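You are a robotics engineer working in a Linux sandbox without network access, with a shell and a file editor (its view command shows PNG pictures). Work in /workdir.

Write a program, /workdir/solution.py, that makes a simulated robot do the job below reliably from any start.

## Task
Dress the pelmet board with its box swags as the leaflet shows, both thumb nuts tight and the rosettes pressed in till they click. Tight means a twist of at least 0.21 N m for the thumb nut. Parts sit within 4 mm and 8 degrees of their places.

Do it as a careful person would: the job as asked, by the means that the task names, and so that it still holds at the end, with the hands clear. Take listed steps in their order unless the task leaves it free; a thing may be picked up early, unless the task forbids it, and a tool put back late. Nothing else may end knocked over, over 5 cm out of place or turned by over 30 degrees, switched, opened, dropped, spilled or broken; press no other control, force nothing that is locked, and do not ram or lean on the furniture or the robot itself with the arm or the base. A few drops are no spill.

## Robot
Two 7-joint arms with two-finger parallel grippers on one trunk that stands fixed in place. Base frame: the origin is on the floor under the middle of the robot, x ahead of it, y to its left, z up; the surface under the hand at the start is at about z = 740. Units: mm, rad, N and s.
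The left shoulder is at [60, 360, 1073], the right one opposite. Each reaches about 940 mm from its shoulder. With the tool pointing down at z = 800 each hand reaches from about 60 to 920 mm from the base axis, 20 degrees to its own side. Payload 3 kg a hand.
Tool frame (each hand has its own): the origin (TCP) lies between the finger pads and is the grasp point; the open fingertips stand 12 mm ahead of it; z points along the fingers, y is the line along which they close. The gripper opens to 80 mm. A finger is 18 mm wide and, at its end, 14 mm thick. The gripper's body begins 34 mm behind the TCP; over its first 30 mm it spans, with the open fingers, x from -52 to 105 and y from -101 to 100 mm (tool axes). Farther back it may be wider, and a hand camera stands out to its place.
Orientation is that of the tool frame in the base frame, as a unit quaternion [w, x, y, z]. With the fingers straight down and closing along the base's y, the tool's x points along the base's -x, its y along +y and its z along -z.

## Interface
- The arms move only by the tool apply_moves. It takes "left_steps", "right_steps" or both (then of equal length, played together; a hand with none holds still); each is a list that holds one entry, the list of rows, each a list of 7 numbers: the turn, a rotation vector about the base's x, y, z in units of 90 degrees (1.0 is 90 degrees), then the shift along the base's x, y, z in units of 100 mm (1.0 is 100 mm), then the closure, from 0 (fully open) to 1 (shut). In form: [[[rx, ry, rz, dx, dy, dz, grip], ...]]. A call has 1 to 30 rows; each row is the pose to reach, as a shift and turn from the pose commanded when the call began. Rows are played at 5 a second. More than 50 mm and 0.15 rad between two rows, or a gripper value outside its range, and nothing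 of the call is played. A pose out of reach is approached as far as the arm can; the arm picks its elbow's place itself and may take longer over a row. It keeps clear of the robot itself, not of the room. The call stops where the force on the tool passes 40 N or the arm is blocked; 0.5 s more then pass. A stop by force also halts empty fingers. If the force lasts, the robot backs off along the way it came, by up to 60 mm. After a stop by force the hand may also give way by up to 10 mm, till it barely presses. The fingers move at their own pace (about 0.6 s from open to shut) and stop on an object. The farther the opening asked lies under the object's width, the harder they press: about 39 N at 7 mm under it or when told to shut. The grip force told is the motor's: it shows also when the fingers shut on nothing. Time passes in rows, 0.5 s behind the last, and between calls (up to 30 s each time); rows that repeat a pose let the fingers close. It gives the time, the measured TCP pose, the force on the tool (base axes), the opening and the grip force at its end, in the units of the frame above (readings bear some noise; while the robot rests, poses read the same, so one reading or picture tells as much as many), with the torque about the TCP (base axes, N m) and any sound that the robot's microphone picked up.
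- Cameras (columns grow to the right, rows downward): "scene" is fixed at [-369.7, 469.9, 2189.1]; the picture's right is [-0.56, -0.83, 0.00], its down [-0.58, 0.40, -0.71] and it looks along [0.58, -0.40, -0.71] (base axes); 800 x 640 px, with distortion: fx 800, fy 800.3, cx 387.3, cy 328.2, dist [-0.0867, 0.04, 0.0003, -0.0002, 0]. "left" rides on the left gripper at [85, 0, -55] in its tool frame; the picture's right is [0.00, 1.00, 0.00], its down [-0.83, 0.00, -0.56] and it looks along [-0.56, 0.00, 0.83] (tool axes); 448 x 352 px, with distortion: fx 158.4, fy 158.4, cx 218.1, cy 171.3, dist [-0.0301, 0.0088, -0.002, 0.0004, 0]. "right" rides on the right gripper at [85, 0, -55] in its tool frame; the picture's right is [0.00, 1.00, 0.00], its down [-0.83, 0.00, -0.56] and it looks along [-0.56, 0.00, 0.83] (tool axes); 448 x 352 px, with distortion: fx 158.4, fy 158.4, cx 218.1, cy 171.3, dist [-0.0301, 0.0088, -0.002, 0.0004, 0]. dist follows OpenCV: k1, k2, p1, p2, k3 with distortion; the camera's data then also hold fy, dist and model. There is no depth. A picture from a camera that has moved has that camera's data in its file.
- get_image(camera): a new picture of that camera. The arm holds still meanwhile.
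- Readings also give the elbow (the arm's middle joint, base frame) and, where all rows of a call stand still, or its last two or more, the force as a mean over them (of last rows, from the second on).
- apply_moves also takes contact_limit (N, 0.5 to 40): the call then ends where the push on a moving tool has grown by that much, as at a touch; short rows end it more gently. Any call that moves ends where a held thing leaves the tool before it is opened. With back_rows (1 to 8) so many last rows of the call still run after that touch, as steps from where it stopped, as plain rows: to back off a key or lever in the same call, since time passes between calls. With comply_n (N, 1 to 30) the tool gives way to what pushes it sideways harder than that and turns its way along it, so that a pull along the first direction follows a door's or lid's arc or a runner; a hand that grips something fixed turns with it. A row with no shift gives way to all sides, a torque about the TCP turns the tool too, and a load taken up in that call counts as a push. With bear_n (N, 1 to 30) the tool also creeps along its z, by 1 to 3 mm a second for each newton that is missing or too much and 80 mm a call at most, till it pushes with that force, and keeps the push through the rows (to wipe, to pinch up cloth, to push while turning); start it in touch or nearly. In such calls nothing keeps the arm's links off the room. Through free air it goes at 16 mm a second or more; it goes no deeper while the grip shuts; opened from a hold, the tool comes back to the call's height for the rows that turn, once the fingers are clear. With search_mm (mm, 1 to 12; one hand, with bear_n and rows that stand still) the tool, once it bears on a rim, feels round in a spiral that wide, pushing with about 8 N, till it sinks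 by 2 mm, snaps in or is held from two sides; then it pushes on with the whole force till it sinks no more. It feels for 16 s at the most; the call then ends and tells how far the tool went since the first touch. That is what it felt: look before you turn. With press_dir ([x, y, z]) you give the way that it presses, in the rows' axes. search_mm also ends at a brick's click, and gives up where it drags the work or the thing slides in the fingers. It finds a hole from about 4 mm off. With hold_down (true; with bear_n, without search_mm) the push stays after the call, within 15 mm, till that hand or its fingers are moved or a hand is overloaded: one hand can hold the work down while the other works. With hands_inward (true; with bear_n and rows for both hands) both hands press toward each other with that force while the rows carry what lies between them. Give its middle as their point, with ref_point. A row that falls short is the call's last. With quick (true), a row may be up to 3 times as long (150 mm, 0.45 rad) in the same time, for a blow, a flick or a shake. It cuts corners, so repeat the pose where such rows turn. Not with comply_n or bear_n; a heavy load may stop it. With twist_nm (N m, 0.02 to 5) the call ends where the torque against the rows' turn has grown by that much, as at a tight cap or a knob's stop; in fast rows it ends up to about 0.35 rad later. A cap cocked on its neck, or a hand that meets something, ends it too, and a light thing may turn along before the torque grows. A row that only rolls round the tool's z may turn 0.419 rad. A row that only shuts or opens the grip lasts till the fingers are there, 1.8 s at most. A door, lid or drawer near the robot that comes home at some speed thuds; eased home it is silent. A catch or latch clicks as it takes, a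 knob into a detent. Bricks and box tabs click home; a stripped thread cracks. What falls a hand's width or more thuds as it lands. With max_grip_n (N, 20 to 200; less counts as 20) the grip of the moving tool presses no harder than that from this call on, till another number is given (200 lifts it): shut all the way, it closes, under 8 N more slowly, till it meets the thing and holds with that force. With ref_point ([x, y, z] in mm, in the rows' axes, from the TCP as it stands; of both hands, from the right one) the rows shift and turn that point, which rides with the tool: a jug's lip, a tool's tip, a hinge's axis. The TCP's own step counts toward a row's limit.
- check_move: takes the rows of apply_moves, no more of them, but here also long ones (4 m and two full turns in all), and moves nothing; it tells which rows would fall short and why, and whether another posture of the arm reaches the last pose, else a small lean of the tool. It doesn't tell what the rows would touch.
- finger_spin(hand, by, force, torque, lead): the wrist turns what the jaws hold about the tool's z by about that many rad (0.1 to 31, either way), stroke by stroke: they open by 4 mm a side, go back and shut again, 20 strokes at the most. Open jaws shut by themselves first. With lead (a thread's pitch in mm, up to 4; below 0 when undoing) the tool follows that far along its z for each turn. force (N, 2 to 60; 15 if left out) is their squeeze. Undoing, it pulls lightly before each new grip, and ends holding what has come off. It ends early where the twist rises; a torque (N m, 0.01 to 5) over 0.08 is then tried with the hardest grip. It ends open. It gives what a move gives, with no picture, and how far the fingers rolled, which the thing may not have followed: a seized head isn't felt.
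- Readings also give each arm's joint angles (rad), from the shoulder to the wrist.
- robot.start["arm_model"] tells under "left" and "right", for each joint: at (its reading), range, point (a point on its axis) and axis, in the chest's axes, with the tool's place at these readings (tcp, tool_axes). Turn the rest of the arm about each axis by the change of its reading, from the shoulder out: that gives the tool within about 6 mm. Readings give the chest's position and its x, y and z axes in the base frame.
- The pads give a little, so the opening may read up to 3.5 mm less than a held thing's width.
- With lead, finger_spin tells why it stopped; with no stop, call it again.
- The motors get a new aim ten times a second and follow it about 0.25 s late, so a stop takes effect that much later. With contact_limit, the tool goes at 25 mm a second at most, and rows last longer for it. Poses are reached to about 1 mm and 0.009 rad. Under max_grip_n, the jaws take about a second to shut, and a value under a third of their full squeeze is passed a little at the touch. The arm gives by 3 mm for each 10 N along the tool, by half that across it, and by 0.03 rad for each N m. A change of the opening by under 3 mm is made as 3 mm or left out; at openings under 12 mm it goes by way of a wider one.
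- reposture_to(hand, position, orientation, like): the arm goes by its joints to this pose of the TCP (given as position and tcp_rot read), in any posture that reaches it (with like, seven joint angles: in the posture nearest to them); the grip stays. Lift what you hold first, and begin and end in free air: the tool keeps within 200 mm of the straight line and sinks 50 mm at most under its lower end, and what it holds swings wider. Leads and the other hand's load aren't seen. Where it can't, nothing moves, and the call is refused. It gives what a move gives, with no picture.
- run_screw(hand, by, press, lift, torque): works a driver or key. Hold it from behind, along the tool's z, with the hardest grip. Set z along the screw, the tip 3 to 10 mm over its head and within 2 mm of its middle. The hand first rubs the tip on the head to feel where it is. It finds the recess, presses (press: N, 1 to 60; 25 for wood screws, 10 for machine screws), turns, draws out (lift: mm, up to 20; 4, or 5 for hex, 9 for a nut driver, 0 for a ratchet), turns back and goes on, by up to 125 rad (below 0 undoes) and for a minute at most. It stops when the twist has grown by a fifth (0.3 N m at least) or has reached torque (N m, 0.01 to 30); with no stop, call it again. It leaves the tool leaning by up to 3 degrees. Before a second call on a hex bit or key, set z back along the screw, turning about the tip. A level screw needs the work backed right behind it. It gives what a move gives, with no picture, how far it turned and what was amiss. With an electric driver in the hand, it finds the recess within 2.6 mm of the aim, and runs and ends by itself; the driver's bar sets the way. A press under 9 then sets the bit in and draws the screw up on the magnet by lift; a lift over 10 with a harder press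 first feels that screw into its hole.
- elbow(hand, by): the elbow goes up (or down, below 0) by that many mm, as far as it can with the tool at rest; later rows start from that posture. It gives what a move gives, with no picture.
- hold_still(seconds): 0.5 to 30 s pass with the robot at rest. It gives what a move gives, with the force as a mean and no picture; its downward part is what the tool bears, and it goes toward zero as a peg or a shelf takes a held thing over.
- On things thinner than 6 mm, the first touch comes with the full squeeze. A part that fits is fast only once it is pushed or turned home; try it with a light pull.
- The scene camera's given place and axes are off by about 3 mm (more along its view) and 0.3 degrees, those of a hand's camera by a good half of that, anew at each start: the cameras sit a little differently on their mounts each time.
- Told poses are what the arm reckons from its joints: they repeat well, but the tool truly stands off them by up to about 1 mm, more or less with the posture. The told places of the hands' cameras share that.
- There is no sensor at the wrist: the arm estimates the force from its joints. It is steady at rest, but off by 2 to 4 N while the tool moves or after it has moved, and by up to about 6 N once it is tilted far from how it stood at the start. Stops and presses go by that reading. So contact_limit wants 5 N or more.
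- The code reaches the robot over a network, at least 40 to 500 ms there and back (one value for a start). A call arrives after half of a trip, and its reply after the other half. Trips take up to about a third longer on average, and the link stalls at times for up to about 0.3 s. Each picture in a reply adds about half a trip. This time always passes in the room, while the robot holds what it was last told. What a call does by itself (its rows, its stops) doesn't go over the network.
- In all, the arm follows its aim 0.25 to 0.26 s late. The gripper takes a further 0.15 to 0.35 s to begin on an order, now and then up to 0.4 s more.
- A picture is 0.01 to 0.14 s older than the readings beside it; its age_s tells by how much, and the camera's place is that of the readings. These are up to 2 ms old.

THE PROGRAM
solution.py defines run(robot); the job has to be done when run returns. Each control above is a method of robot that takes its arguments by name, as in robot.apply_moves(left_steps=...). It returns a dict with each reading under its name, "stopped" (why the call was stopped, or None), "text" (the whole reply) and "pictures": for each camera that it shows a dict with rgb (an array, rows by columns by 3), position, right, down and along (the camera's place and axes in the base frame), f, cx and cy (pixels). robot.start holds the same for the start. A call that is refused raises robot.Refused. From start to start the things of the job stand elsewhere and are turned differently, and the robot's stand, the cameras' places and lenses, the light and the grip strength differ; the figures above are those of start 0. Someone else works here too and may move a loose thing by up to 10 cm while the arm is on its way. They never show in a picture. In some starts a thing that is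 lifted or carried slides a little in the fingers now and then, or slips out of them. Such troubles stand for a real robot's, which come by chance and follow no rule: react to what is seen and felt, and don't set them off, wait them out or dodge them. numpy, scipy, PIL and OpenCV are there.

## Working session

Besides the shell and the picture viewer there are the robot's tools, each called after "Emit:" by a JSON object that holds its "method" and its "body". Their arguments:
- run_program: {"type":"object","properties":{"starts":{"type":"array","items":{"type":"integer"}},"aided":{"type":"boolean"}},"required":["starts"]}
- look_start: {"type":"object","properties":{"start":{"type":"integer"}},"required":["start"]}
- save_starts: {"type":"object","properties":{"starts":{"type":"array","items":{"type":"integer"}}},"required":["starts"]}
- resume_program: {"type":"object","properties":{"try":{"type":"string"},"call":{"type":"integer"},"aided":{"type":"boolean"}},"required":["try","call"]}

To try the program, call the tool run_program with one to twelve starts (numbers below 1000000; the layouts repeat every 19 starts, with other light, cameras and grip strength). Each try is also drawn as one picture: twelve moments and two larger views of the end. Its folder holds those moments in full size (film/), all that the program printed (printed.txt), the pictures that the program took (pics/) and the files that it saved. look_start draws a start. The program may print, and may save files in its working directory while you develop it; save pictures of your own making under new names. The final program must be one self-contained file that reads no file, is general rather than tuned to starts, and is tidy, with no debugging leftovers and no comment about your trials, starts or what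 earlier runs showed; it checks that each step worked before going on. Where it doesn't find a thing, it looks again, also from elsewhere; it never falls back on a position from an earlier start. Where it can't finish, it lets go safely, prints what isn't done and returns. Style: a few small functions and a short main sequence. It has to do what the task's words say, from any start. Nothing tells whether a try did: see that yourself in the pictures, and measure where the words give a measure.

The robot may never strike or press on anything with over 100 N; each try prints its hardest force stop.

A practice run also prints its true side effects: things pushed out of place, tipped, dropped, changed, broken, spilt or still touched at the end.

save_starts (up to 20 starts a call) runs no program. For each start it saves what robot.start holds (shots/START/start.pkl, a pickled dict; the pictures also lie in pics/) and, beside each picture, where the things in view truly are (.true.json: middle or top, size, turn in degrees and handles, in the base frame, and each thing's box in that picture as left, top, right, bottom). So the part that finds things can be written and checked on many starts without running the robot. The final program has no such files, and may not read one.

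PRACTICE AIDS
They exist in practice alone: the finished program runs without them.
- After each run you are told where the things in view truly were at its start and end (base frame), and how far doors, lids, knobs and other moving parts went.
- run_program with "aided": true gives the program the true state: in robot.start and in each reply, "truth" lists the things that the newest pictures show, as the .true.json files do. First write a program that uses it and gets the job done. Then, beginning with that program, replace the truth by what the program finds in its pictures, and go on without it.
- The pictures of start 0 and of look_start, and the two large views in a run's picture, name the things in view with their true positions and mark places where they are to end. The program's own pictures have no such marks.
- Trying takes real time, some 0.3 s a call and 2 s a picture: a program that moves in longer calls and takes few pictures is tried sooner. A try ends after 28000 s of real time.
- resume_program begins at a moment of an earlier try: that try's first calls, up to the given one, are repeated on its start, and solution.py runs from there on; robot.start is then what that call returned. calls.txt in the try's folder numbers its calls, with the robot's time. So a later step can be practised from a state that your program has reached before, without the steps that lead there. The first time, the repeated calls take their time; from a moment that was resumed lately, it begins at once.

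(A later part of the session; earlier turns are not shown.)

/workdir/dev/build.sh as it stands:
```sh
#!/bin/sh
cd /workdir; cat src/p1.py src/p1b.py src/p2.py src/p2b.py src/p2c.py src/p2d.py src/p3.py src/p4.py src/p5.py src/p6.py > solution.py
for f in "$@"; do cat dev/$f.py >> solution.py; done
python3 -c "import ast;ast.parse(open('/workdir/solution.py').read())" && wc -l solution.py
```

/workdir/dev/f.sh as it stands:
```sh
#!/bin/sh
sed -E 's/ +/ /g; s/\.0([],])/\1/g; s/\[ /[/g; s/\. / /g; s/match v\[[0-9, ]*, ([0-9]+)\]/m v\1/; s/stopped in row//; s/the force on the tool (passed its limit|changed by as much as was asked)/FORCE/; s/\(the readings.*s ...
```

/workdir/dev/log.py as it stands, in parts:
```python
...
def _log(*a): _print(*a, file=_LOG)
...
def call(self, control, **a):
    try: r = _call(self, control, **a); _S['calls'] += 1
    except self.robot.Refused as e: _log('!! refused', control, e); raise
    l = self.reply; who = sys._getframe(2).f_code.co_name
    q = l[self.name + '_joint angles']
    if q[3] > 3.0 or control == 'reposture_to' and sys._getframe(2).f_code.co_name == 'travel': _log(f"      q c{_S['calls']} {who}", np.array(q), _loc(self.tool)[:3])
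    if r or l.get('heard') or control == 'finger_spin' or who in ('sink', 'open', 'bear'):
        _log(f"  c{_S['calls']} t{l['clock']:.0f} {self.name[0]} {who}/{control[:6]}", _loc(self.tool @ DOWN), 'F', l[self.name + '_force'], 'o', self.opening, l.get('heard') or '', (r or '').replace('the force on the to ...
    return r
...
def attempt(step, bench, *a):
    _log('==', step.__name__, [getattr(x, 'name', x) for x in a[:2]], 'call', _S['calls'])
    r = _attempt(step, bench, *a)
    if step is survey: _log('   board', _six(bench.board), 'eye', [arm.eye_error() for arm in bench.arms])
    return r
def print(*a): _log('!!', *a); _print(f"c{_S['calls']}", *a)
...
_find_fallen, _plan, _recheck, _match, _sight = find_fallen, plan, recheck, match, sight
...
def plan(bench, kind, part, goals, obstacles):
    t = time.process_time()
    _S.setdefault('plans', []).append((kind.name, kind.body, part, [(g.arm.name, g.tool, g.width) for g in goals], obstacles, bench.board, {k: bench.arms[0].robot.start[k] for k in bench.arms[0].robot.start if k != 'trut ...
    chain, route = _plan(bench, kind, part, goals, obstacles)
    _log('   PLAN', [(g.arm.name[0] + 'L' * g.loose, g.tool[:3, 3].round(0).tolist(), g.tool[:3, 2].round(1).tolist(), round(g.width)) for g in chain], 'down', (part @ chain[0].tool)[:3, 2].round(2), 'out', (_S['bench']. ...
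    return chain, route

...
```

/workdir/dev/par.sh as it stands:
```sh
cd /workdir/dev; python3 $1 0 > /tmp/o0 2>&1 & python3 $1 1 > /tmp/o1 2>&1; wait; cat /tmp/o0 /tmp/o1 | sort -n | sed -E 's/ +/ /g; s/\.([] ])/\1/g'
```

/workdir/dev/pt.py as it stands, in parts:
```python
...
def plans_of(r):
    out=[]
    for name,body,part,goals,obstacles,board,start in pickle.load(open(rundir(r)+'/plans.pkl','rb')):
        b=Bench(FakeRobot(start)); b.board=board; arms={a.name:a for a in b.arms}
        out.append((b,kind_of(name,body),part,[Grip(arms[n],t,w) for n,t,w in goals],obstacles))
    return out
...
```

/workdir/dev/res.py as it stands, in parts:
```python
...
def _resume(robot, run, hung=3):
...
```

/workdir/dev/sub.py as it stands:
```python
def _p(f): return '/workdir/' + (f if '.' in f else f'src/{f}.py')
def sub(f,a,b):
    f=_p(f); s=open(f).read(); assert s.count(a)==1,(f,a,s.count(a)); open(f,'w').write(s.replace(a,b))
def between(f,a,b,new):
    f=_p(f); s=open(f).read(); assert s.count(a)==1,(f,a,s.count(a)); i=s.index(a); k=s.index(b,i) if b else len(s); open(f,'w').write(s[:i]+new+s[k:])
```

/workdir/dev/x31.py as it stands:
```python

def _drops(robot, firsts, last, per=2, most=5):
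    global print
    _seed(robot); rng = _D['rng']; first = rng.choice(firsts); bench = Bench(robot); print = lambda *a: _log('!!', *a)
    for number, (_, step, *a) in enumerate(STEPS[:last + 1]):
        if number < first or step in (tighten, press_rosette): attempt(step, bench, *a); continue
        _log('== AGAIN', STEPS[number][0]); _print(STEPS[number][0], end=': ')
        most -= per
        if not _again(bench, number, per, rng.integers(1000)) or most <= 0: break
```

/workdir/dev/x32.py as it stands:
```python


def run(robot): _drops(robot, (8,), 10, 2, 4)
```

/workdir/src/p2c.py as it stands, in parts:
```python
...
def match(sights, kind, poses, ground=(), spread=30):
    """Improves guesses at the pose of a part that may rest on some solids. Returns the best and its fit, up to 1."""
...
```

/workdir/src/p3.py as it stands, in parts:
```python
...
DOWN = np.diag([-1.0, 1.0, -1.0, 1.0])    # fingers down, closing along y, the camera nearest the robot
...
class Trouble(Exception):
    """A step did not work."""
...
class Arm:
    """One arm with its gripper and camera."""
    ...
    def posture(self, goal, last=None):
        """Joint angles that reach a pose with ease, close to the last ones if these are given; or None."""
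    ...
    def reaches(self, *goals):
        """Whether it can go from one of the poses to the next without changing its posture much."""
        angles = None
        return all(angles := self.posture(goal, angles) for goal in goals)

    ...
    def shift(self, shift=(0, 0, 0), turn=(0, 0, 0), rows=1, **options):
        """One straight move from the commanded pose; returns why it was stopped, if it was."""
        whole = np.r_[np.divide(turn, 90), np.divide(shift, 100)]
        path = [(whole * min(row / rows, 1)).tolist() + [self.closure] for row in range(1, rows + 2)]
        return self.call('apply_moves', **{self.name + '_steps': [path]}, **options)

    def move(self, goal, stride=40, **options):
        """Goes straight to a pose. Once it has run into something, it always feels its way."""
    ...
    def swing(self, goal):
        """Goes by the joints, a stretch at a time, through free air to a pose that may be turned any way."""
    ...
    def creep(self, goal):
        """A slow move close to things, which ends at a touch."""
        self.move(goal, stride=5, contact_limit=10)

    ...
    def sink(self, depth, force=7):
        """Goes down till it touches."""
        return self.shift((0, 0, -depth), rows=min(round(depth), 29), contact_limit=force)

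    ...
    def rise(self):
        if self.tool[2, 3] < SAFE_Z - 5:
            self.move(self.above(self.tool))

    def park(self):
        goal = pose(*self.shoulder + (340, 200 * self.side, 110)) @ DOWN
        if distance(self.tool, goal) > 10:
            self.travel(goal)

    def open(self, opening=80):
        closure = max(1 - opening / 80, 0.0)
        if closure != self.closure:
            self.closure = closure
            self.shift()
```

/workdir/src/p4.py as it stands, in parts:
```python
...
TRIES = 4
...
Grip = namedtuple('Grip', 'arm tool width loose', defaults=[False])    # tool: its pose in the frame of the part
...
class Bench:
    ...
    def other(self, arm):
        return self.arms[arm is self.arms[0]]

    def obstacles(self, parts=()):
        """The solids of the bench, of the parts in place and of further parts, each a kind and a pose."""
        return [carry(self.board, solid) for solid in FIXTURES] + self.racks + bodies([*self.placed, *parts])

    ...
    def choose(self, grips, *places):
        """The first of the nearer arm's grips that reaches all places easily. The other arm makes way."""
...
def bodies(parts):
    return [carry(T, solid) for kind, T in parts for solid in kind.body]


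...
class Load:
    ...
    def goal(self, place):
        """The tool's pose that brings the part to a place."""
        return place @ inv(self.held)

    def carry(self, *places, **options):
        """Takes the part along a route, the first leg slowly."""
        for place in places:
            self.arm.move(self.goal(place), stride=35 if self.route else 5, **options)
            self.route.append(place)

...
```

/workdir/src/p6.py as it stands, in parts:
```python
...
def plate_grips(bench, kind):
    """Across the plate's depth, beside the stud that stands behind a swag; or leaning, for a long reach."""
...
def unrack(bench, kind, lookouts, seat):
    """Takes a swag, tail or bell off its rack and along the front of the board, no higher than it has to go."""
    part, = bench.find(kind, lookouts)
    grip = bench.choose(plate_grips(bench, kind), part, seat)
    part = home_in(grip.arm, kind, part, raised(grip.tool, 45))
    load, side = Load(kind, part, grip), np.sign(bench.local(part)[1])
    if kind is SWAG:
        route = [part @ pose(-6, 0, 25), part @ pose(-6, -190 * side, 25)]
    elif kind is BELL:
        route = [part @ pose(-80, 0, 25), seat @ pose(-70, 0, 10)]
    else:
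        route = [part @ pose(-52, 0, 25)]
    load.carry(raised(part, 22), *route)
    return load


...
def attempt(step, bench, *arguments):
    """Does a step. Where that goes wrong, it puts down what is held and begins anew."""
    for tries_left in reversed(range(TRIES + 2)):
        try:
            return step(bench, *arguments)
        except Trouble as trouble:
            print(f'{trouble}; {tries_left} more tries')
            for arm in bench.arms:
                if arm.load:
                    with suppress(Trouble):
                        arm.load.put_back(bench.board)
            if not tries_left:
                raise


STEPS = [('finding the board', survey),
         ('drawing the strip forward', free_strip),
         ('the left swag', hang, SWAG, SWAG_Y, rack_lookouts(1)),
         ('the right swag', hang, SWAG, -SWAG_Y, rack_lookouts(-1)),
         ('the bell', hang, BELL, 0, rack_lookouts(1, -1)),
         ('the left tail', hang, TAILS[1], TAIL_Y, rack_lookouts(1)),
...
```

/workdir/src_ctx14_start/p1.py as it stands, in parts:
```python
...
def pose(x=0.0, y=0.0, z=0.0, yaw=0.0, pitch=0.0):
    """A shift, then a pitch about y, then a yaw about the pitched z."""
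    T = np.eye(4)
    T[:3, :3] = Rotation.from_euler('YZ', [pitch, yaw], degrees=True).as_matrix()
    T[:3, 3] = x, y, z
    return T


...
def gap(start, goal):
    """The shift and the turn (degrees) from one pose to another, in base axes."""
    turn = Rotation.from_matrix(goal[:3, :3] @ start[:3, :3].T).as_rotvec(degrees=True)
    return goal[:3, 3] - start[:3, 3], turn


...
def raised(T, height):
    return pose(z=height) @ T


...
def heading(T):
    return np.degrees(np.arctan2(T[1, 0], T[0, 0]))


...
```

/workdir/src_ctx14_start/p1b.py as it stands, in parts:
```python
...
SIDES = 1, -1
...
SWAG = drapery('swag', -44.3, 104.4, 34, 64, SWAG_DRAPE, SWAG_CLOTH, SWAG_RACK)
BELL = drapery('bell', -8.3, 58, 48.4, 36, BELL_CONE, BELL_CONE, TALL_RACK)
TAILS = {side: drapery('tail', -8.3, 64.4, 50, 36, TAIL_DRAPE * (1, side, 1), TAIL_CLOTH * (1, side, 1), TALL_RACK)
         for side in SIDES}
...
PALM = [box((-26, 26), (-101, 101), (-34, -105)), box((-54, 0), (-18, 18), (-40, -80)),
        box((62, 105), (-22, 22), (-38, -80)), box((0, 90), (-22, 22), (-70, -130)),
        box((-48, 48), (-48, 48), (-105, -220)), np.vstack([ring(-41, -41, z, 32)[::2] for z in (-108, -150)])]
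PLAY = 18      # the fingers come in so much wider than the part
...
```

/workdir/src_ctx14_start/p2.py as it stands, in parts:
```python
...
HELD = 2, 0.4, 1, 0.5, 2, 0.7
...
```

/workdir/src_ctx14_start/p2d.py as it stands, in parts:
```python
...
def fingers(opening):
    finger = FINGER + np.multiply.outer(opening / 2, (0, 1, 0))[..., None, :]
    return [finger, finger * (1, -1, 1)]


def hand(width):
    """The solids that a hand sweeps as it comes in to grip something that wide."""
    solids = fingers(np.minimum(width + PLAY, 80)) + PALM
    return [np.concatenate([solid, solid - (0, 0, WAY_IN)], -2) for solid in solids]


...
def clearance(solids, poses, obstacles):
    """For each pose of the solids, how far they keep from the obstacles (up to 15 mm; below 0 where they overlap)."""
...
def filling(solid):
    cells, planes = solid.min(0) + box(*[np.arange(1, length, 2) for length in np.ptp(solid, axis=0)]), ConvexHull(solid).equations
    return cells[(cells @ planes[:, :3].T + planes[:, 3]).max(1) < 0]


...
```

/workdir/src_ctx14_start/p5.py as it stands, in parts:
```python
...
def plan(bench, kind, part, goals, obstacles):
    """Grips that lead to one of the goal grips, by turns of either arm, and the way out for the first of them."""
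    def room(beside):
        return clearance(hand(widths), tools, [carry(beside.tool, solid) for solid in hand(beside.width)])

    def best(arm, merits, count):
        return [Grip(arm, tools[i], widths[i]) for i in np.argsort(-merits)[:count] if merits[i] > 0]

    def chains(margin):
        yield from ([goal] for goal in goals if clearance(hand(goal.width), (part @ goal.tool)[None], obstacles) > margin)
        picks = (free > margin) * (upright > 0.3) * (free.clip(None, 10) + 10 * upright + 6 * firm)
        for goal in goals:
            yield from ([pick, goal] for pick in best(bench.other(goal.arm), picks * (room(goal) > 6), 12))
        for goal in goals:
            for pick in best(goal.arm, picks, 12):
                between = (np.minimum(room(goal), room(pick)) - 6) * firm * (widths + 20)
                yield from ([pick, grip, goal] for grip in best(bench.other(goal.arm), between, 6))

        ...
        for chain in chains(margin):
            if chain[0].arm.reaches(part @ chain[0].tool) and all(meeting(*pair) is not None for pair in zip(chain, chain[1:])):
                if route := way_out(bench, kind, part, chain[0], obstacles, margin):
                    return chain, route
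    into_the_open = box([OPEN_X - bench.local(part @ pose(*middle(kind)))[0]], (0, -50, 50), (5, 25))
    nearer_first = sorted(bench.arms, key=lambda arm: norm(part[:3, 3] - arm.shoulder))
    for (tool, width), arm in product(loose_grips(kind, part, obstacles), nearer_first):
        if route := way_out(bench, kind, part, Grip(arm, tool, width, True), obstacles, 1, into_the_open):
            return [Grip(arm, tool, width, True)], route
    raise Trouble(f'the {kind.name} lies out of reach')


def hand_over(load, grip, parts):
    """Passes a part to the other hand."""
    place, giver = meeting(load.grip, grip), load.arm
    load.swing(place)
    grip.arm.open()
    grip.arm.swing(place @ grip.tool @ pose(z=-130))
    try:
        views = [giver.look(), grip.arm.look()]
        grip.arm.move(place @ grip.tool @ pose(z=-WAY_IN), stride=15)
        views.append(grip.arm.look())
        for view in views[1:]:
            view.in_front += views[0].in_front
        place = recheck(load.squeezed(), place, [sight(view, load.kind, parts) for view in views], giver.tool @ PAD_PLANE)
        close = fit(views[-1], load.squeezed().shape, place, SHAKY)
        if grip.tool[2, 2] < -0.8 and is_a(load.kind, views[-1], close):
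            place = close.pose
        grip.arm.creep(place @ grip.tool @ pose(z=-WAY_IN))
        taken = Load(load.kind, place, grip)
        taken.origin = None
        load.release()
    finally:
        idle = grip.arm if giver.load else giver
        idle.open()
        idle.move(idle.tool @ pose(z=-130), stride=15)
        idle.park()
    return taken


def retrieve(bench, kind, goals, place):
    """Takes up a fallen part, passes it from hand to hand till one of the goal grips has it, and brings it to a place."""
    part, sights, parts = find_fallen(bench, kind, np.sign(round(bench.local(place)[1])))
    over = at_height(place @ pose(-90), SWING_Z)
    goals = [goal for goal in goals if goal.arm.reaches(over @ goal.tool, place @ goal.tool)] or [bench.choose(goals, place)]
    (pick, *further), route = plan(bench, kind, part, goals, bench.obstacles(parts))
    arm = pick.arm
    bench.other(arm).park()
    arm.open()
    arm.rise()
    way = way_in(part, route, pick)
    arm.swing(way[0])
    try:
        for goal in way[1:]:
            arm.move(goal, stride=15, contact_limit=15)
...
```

```bash
cd /workdir; cat > /tmp/e5.py <<'EOF'
import sys; sys.path.insert(0,'/workdir/dev')
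from sub import *
sub('p5', '''            return [Grip(arm, tool, width, True)], route
    raise Trouble(f'the {kind.name} lies out of reach')
''', '''            return [Grip(arm, tool, width, True)], route


def drag_out(bench, kind, part, obstacles):
    """Presses the shut fingertips on a part that no grip can take, and drags it toward the open table."""
    body = bodies([(kind, part)])
    cells = np.vstack([carry(part, filling(solid)) for solid in kind.body])
    cells = cells[np.argsort(-cells[:, 2])]
    tops = cells[np.unique(cells[:, :2] // 8, axis=0, return_index=True)[1]]
    tops = tops[np.argsort(norm((tops - cells.mean(0))[:, :2], axis=1))]
    turns = [pose(yaw=heading(bench.board) + aside) @ pose(pitch=-lean, yaw=yaw) @ DOWN @ pose(z=-14)
             for lean in (0, 12, 24, 36, 50) for aside in (0, -20, 20) for yaw in (0, -25, 25, 180)]
    tools, out = np.concatenate([pose(*top) @ turns for top in tops]), -55 * bench.board[:3, 0]
    for tool in tools[clearance(hand(-PLAY), tools, obstacles) > 4]:
        way = np.array([pose(*out) @ raised(tool, z) for z in range(390, 0, -25)] + [pose(*out / 2) @ raised(tool, 15), raised(tool, 15)])
        arm = min(bench.arms, key=lambda arm: norm(tool[:3, 3] - arm.shoulder))
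        if clearance(hand(-PLAY), way, obstacles + body).min() > 2 and arm.reaches(way[0], way[-3], tool):
            break
    else:
        raise Trouble(f'the {kind.name} lies out of reach')
    bench.other(arm).park()
    arm.rise()
    arm.open(0)
    arm.swing(way[0])
    try:
        arm.move(way[-3], stride=15, contact_limit=15)
        arm.creep(way[-1])
        arm.sink(29)
        arm.shift(out, rows=25, bear_n=8, press_dir=[0, 0, -1])
        arm.move(raised(arm.tool, 15), stride=5)
    finally:
        arm.move(way[-3], stride=10)
        arm.move(way[0], stride=25)
''')
sub('p5', '''"""Grips that lead to one of the goal grips, by turns of either arm, and the way out for the first of them."""''',
 '''"""Grips that lead to one of the goal grips, by turns of either arm, and the way out for the first of them; or None."""''')
sub('p5', '''    (pick, *further), route = plan(bench, kind, part, goals, bench.obstacles(parts))
''', '''    if not (found := plan(bench, kind, part, goals, bench.obstacles(parts))):
        drag_out(bench, kind, part, bench.obstacles(parts))
        raise Trouble(f'the {kind.name} had to be dragged out of a corner')
    (pick, *further), route = found
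''')
sub('p5', "best(bench.other(goal.arm), picks * (room(goal) > 6), 12))", "best(bench.other(goal.arm), (picks + room(goal)) * (picks * (room(goal) - 6) > 0), 12))")
sub('p6', "reversed(range(TRIES + 2))", "reversed(range(2 * TRIES))")
sub('dev/log.py', '''    chain, route = _plan(bench, kind, part, goals, obstacles)
''', '''    found = _plan(bench, kind, part, goals, obstacles)
    if not found: return _log('   PLAN none', f'{time.process_time() - t:.0f}s')
    chain, route = found
''')
sub('dev/log.py', "who in ('sink', 'open', 'bear')", "who in ('sink', 'open', 'bear', 'drag_out')")
EOF
python3 /tmp/e5.py; grep -n "picks" src/p5.py; cat > dev/x33.py <<'EOF'

def run(robot):
    bench = _resume(robot, '070_start231', 4)
    _, step, *a = STEPS[6]; attempt(step, bench, *a)
EOF
dev/build.sh log res x33; sed -n 186,191p runs/070_start231/calls.txt
```

```text
84:        picks = (free > margin) * (upright > 0.3) * (free.clip(None, 10) + 10 * upright + 6 * firm)
86:            yield from ([pick, goal] for pick in best(bench.other(goal.arm), (picks + room(goal)) * (picks * (room(goal) - 6) > 0), 12))
88:            for pick in best(goal.arm, picks, 12):
1689 solution.py
186 350.1 s apply_moves
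187 351.9 s apply_moves
188 353.1 s apply_moves
189 354.5 s apply_moves
190 355.5 s apply_moves
191 360.9 s apply_moves
```

Emit:
{"method": "resume_program", "body": {"try": "070_start231", "call": 189, "aided": true}}

```text
start 231: the program crashed; ended at 1490 s after 288 calls; force stops 1, the hardest at 40 N; side effects: none; picture: runs/071_start231/film.png
truly, at the start (base frame, mm): sample swag middle [587.0, 235.0, 815.0], turned -90.0 degrees; sample swag middle [587.0, -535.0, 815.0], turned -90.0 degrees; pleated tail middle [733.0, 160.0, 832.0], turned -90.0 degrees; pleated tail middle [733.0, -460.0, 832.0], turned -90.0 degrees; fabric bell middle [732.0, 260.0, 858.0], turned -90.0 degrees; cover strip middle [657.0, -127.0, 756.0], turned -90.0 degrees; thumb nut middle [576.0, -159.0, 747.0], turned -100.0 degrees; gold rosette middle [760.0, -554.0, 814.0], turned -90.0 degrees; thumb nut middle [569.0, -102.0, 747.0], turned -119.0 degrees; gold rosette middle [760.0, -626.0, 814.0], turned -90.0 degrees
truly, at the end (base frame, mm): sample swag middle [727.0, -36.0, 870.0], turned -90.0 degrees; sample swag middle [727.0, -265.0, 870.0], turned -90.0 degrees; pleated tail middle [725.0, 52.0, 851.0], turned -90.0 degrees; pleated tail middle [709.0, -387.0, 748.0], turned -25.0 degrees; fabric bell middle [722.0, -151.0, 877.0], turned -90.0 degrees; cover strip middle [590.0, -125.0, 755.0], turned -93.0 degrees; thumb nut middle [542.0, -252.0, 748.0], turned -101.0 degrees; gold rosette middle [760.0, -554.0, 814.0], turned -90.0 degrees; thumb nut middle [544.0, -2.0, 747.0], turned -101.0 degrees; gold rosette middle [760.0, -626.0, 814.0], turned -90.0 degrees
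c42 the tail had to be dragged out of a corner; 7 more tries
c71 the tail lies out of reach; 6 more tries
c110 the tail had to be dragged out of a corner; 5 more tries
c146 stopped in row 12 (right hand): the force on the tool changed by as much as was asked; 4 more tries
c175 the tail lies out of reach; 3 more tries
c214 the tail had to be dragged out of a corner; 2 more tries
c250 stopped in row 12 (right hand): the force on the tool passed its limit at 40 N (the readings are from after the stop); 1 more tries
c286 stopped in row 12 (right hand): the force on the tool changed by as much as was asked; 0 more tries
Traceback (most recent call last):
  File "solution.py", line 1235, in hang
    load = unrack(bench, kind, lookouts, seat)
  File "solution.py", line 1212, in unrack
    part, = bench.find(kind, lookouts)
            ~~~~~~~~~~^^^^^^^^^^^^^^^^
  File "solution.py", line 823, in find
    raise Lost(f'no {kind.name} is to be seen')
<run_path>.Lost: no tail is to be seen

During handling of the above exception, another exception occurred:

Traceback (most recent call last):
  File "solution.py", line 1689, in run
    _, step, *a = STEPS[6]; attempt(step, bench, *a)
                            ~~~~~~~^^^^^^^^^^^^^^^^^
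  File "solution.py", line 1613, in attempt
    r = _attempt(step, bench, *a)
  File "solution.py", line 1511, in attempt
    return step(bench, *arguments)
  File "solution.py", line 1238, in hang
    load = retrieve(bench, kind, plate_grips(bench, kind), before)
  File "solution.py", line 1161, in retrieve
    drag_out(bench, kind, part, bench.obstacles(parts))
    ~~~~~~~~^^^^^^^^^^^^^^^^^^^^^^^^^^^^^^^^^^^^^^^^^^^
  File "solution.py", line 1118, in drag_out
    arm.creep(way[-1])
    ~~~~~~~~~^^^^^^^^^
  File "solution.py", line 668, in creep
    self.move(goal, stride=5, contact_limit=10)
    ~~~~~~~~~^^^^^^^^^^^^^^^^^^^^^^^^^^^^^^^^^^
  File "solution.py", line 1661, in _audit
    return _move0(self, goal, stride, **options)
  File "solution.py", line 643, in move
    raise Trouble(stopped.split(';')[0])
<run_path>.Trouble: stopped in row 12 (right hand): the force on the tool changed by as much as was asked
```

```bash
cd /workdir; grep -E "match.*([0-9], [0-9]+, [0-9]+, [0-9]+, [0-9]+, [0-9]+\])|RE |PLAN|!!|row [0-9]|^==|drag_out|check_pl" runs/071_start231/log.txt | sed -E 's/ [0-9]+s$//' | dev/f.sh 160 | tr -d "'," | head -30
```

```text
== hang [tail -202] call 0
 c31 m v10 q 0.80 centre [-32 -244 -177.] up [-0.76 -0.51 0.4 ] TRUE [-36 -243 -177.] tilt 70 vs 66 
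 PLAN none
 c34 t464 r drag_out/repost [-122.4 -224.65 231.67 0.26 -11.93 0.02] F [-0.2 -1.5 0.8] o 0.0 
 c37 t486 r sink/apply_ [-67.1 -224.26 -148.13 0.03 -12.06 0.02] F [-0.2 -1.3 0.8] o 0.0 row 9 (right hand): touch 
 c38 t492 r drag_out/apply_ [-118.3 -224.09 -170.53 0.04 -12.74 -0.09] F [6.5 -0.3 9.1] o 0.0 
!! the tail had to be dragged out of a corner; 7 more tries
 c71 m v20 q 0.85 centre [-26 -243 -177.] up [-0.72 -0.56 0.42] TRUE [-28 -242 -177.] tilt 68 vs 65 
 PLAN none
!! the tail lies out of reach; 6 more tries
 c100 m v30 q 0.85 centre [-26 -242 -176.] up [-0.72 -0.56 0.42] TRUE [-28 -242 -177.] tilt 68 vs 65 
 PLAN none
 c103 t704 r drag_out/repost [-109.23 -241.1 232.17 -9.07 -22.31 5.1 ] F [-0.7 -1 0.3] o 0.0 
 c106 t724 r sink/apply_ [-54.63 -240.41 -142.63 -8.95 -22.42 5.1 ] F [-1.6 -0.9 0.3] o 0.0 row 5 (right hand): touch 
 c107 t730 r drag_out/apply_ [-106.23 -240.73 -167.83 -9.19 -22.78 4.87] F [5.8 -3.1 6.8] o 0.0 
 TIGHT c108 drag_out/retrieve 3 at [-109 -241 -143.]
 TIGHT c109 drag_out/retrieve 3 at [-109 -241 -84.]
!! the tail had to be dragged out of a corner; 5 more tries
 c139 m v40 q 0.84 centre [-26 -243 -177.] up [-0.7 -0.57 0.42] TRUE [-27 -242 -177.] tilt 67 vs 65 
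 PLAN none
 c142 t841 r drag_out/repost [-108.93 -241.29 231.07 -9.19 -22.08 5.1 ] F [-0.5 -0.9 0.8] o 0.0 
 c144 t861 r move/apply_ [-54.92 -241.31 -142.83 -9.3 -22.31 4.64] F [-2.2 -1.1 0.7] o 0.0 row 12 (right hand): touch 
 TIGHT c144 drag_out/retrieve 3 at [-109 -241 -144.]
 TIGHT c145 drag_out/retrieve 3 at [-109 -241 -86.]
!!  12 (right hand): FORCE; 4 more tries
 c175 m v50 q 0.84 centre [-25 -241 -177.] up [-0.69 -0.58 0.43] TRUE [-27 -242 -177.] tilt 67 vs 65 
 PLAN none
!! the tail lies out of reach; 3 more tries
 c204 m v60 q 0.85 centre [-25 -242 -177.] up [-0.71 -0.57 0.42] TRUE [-27 -242 -177.] tilt 67 vs 65 
 PLAN none
```

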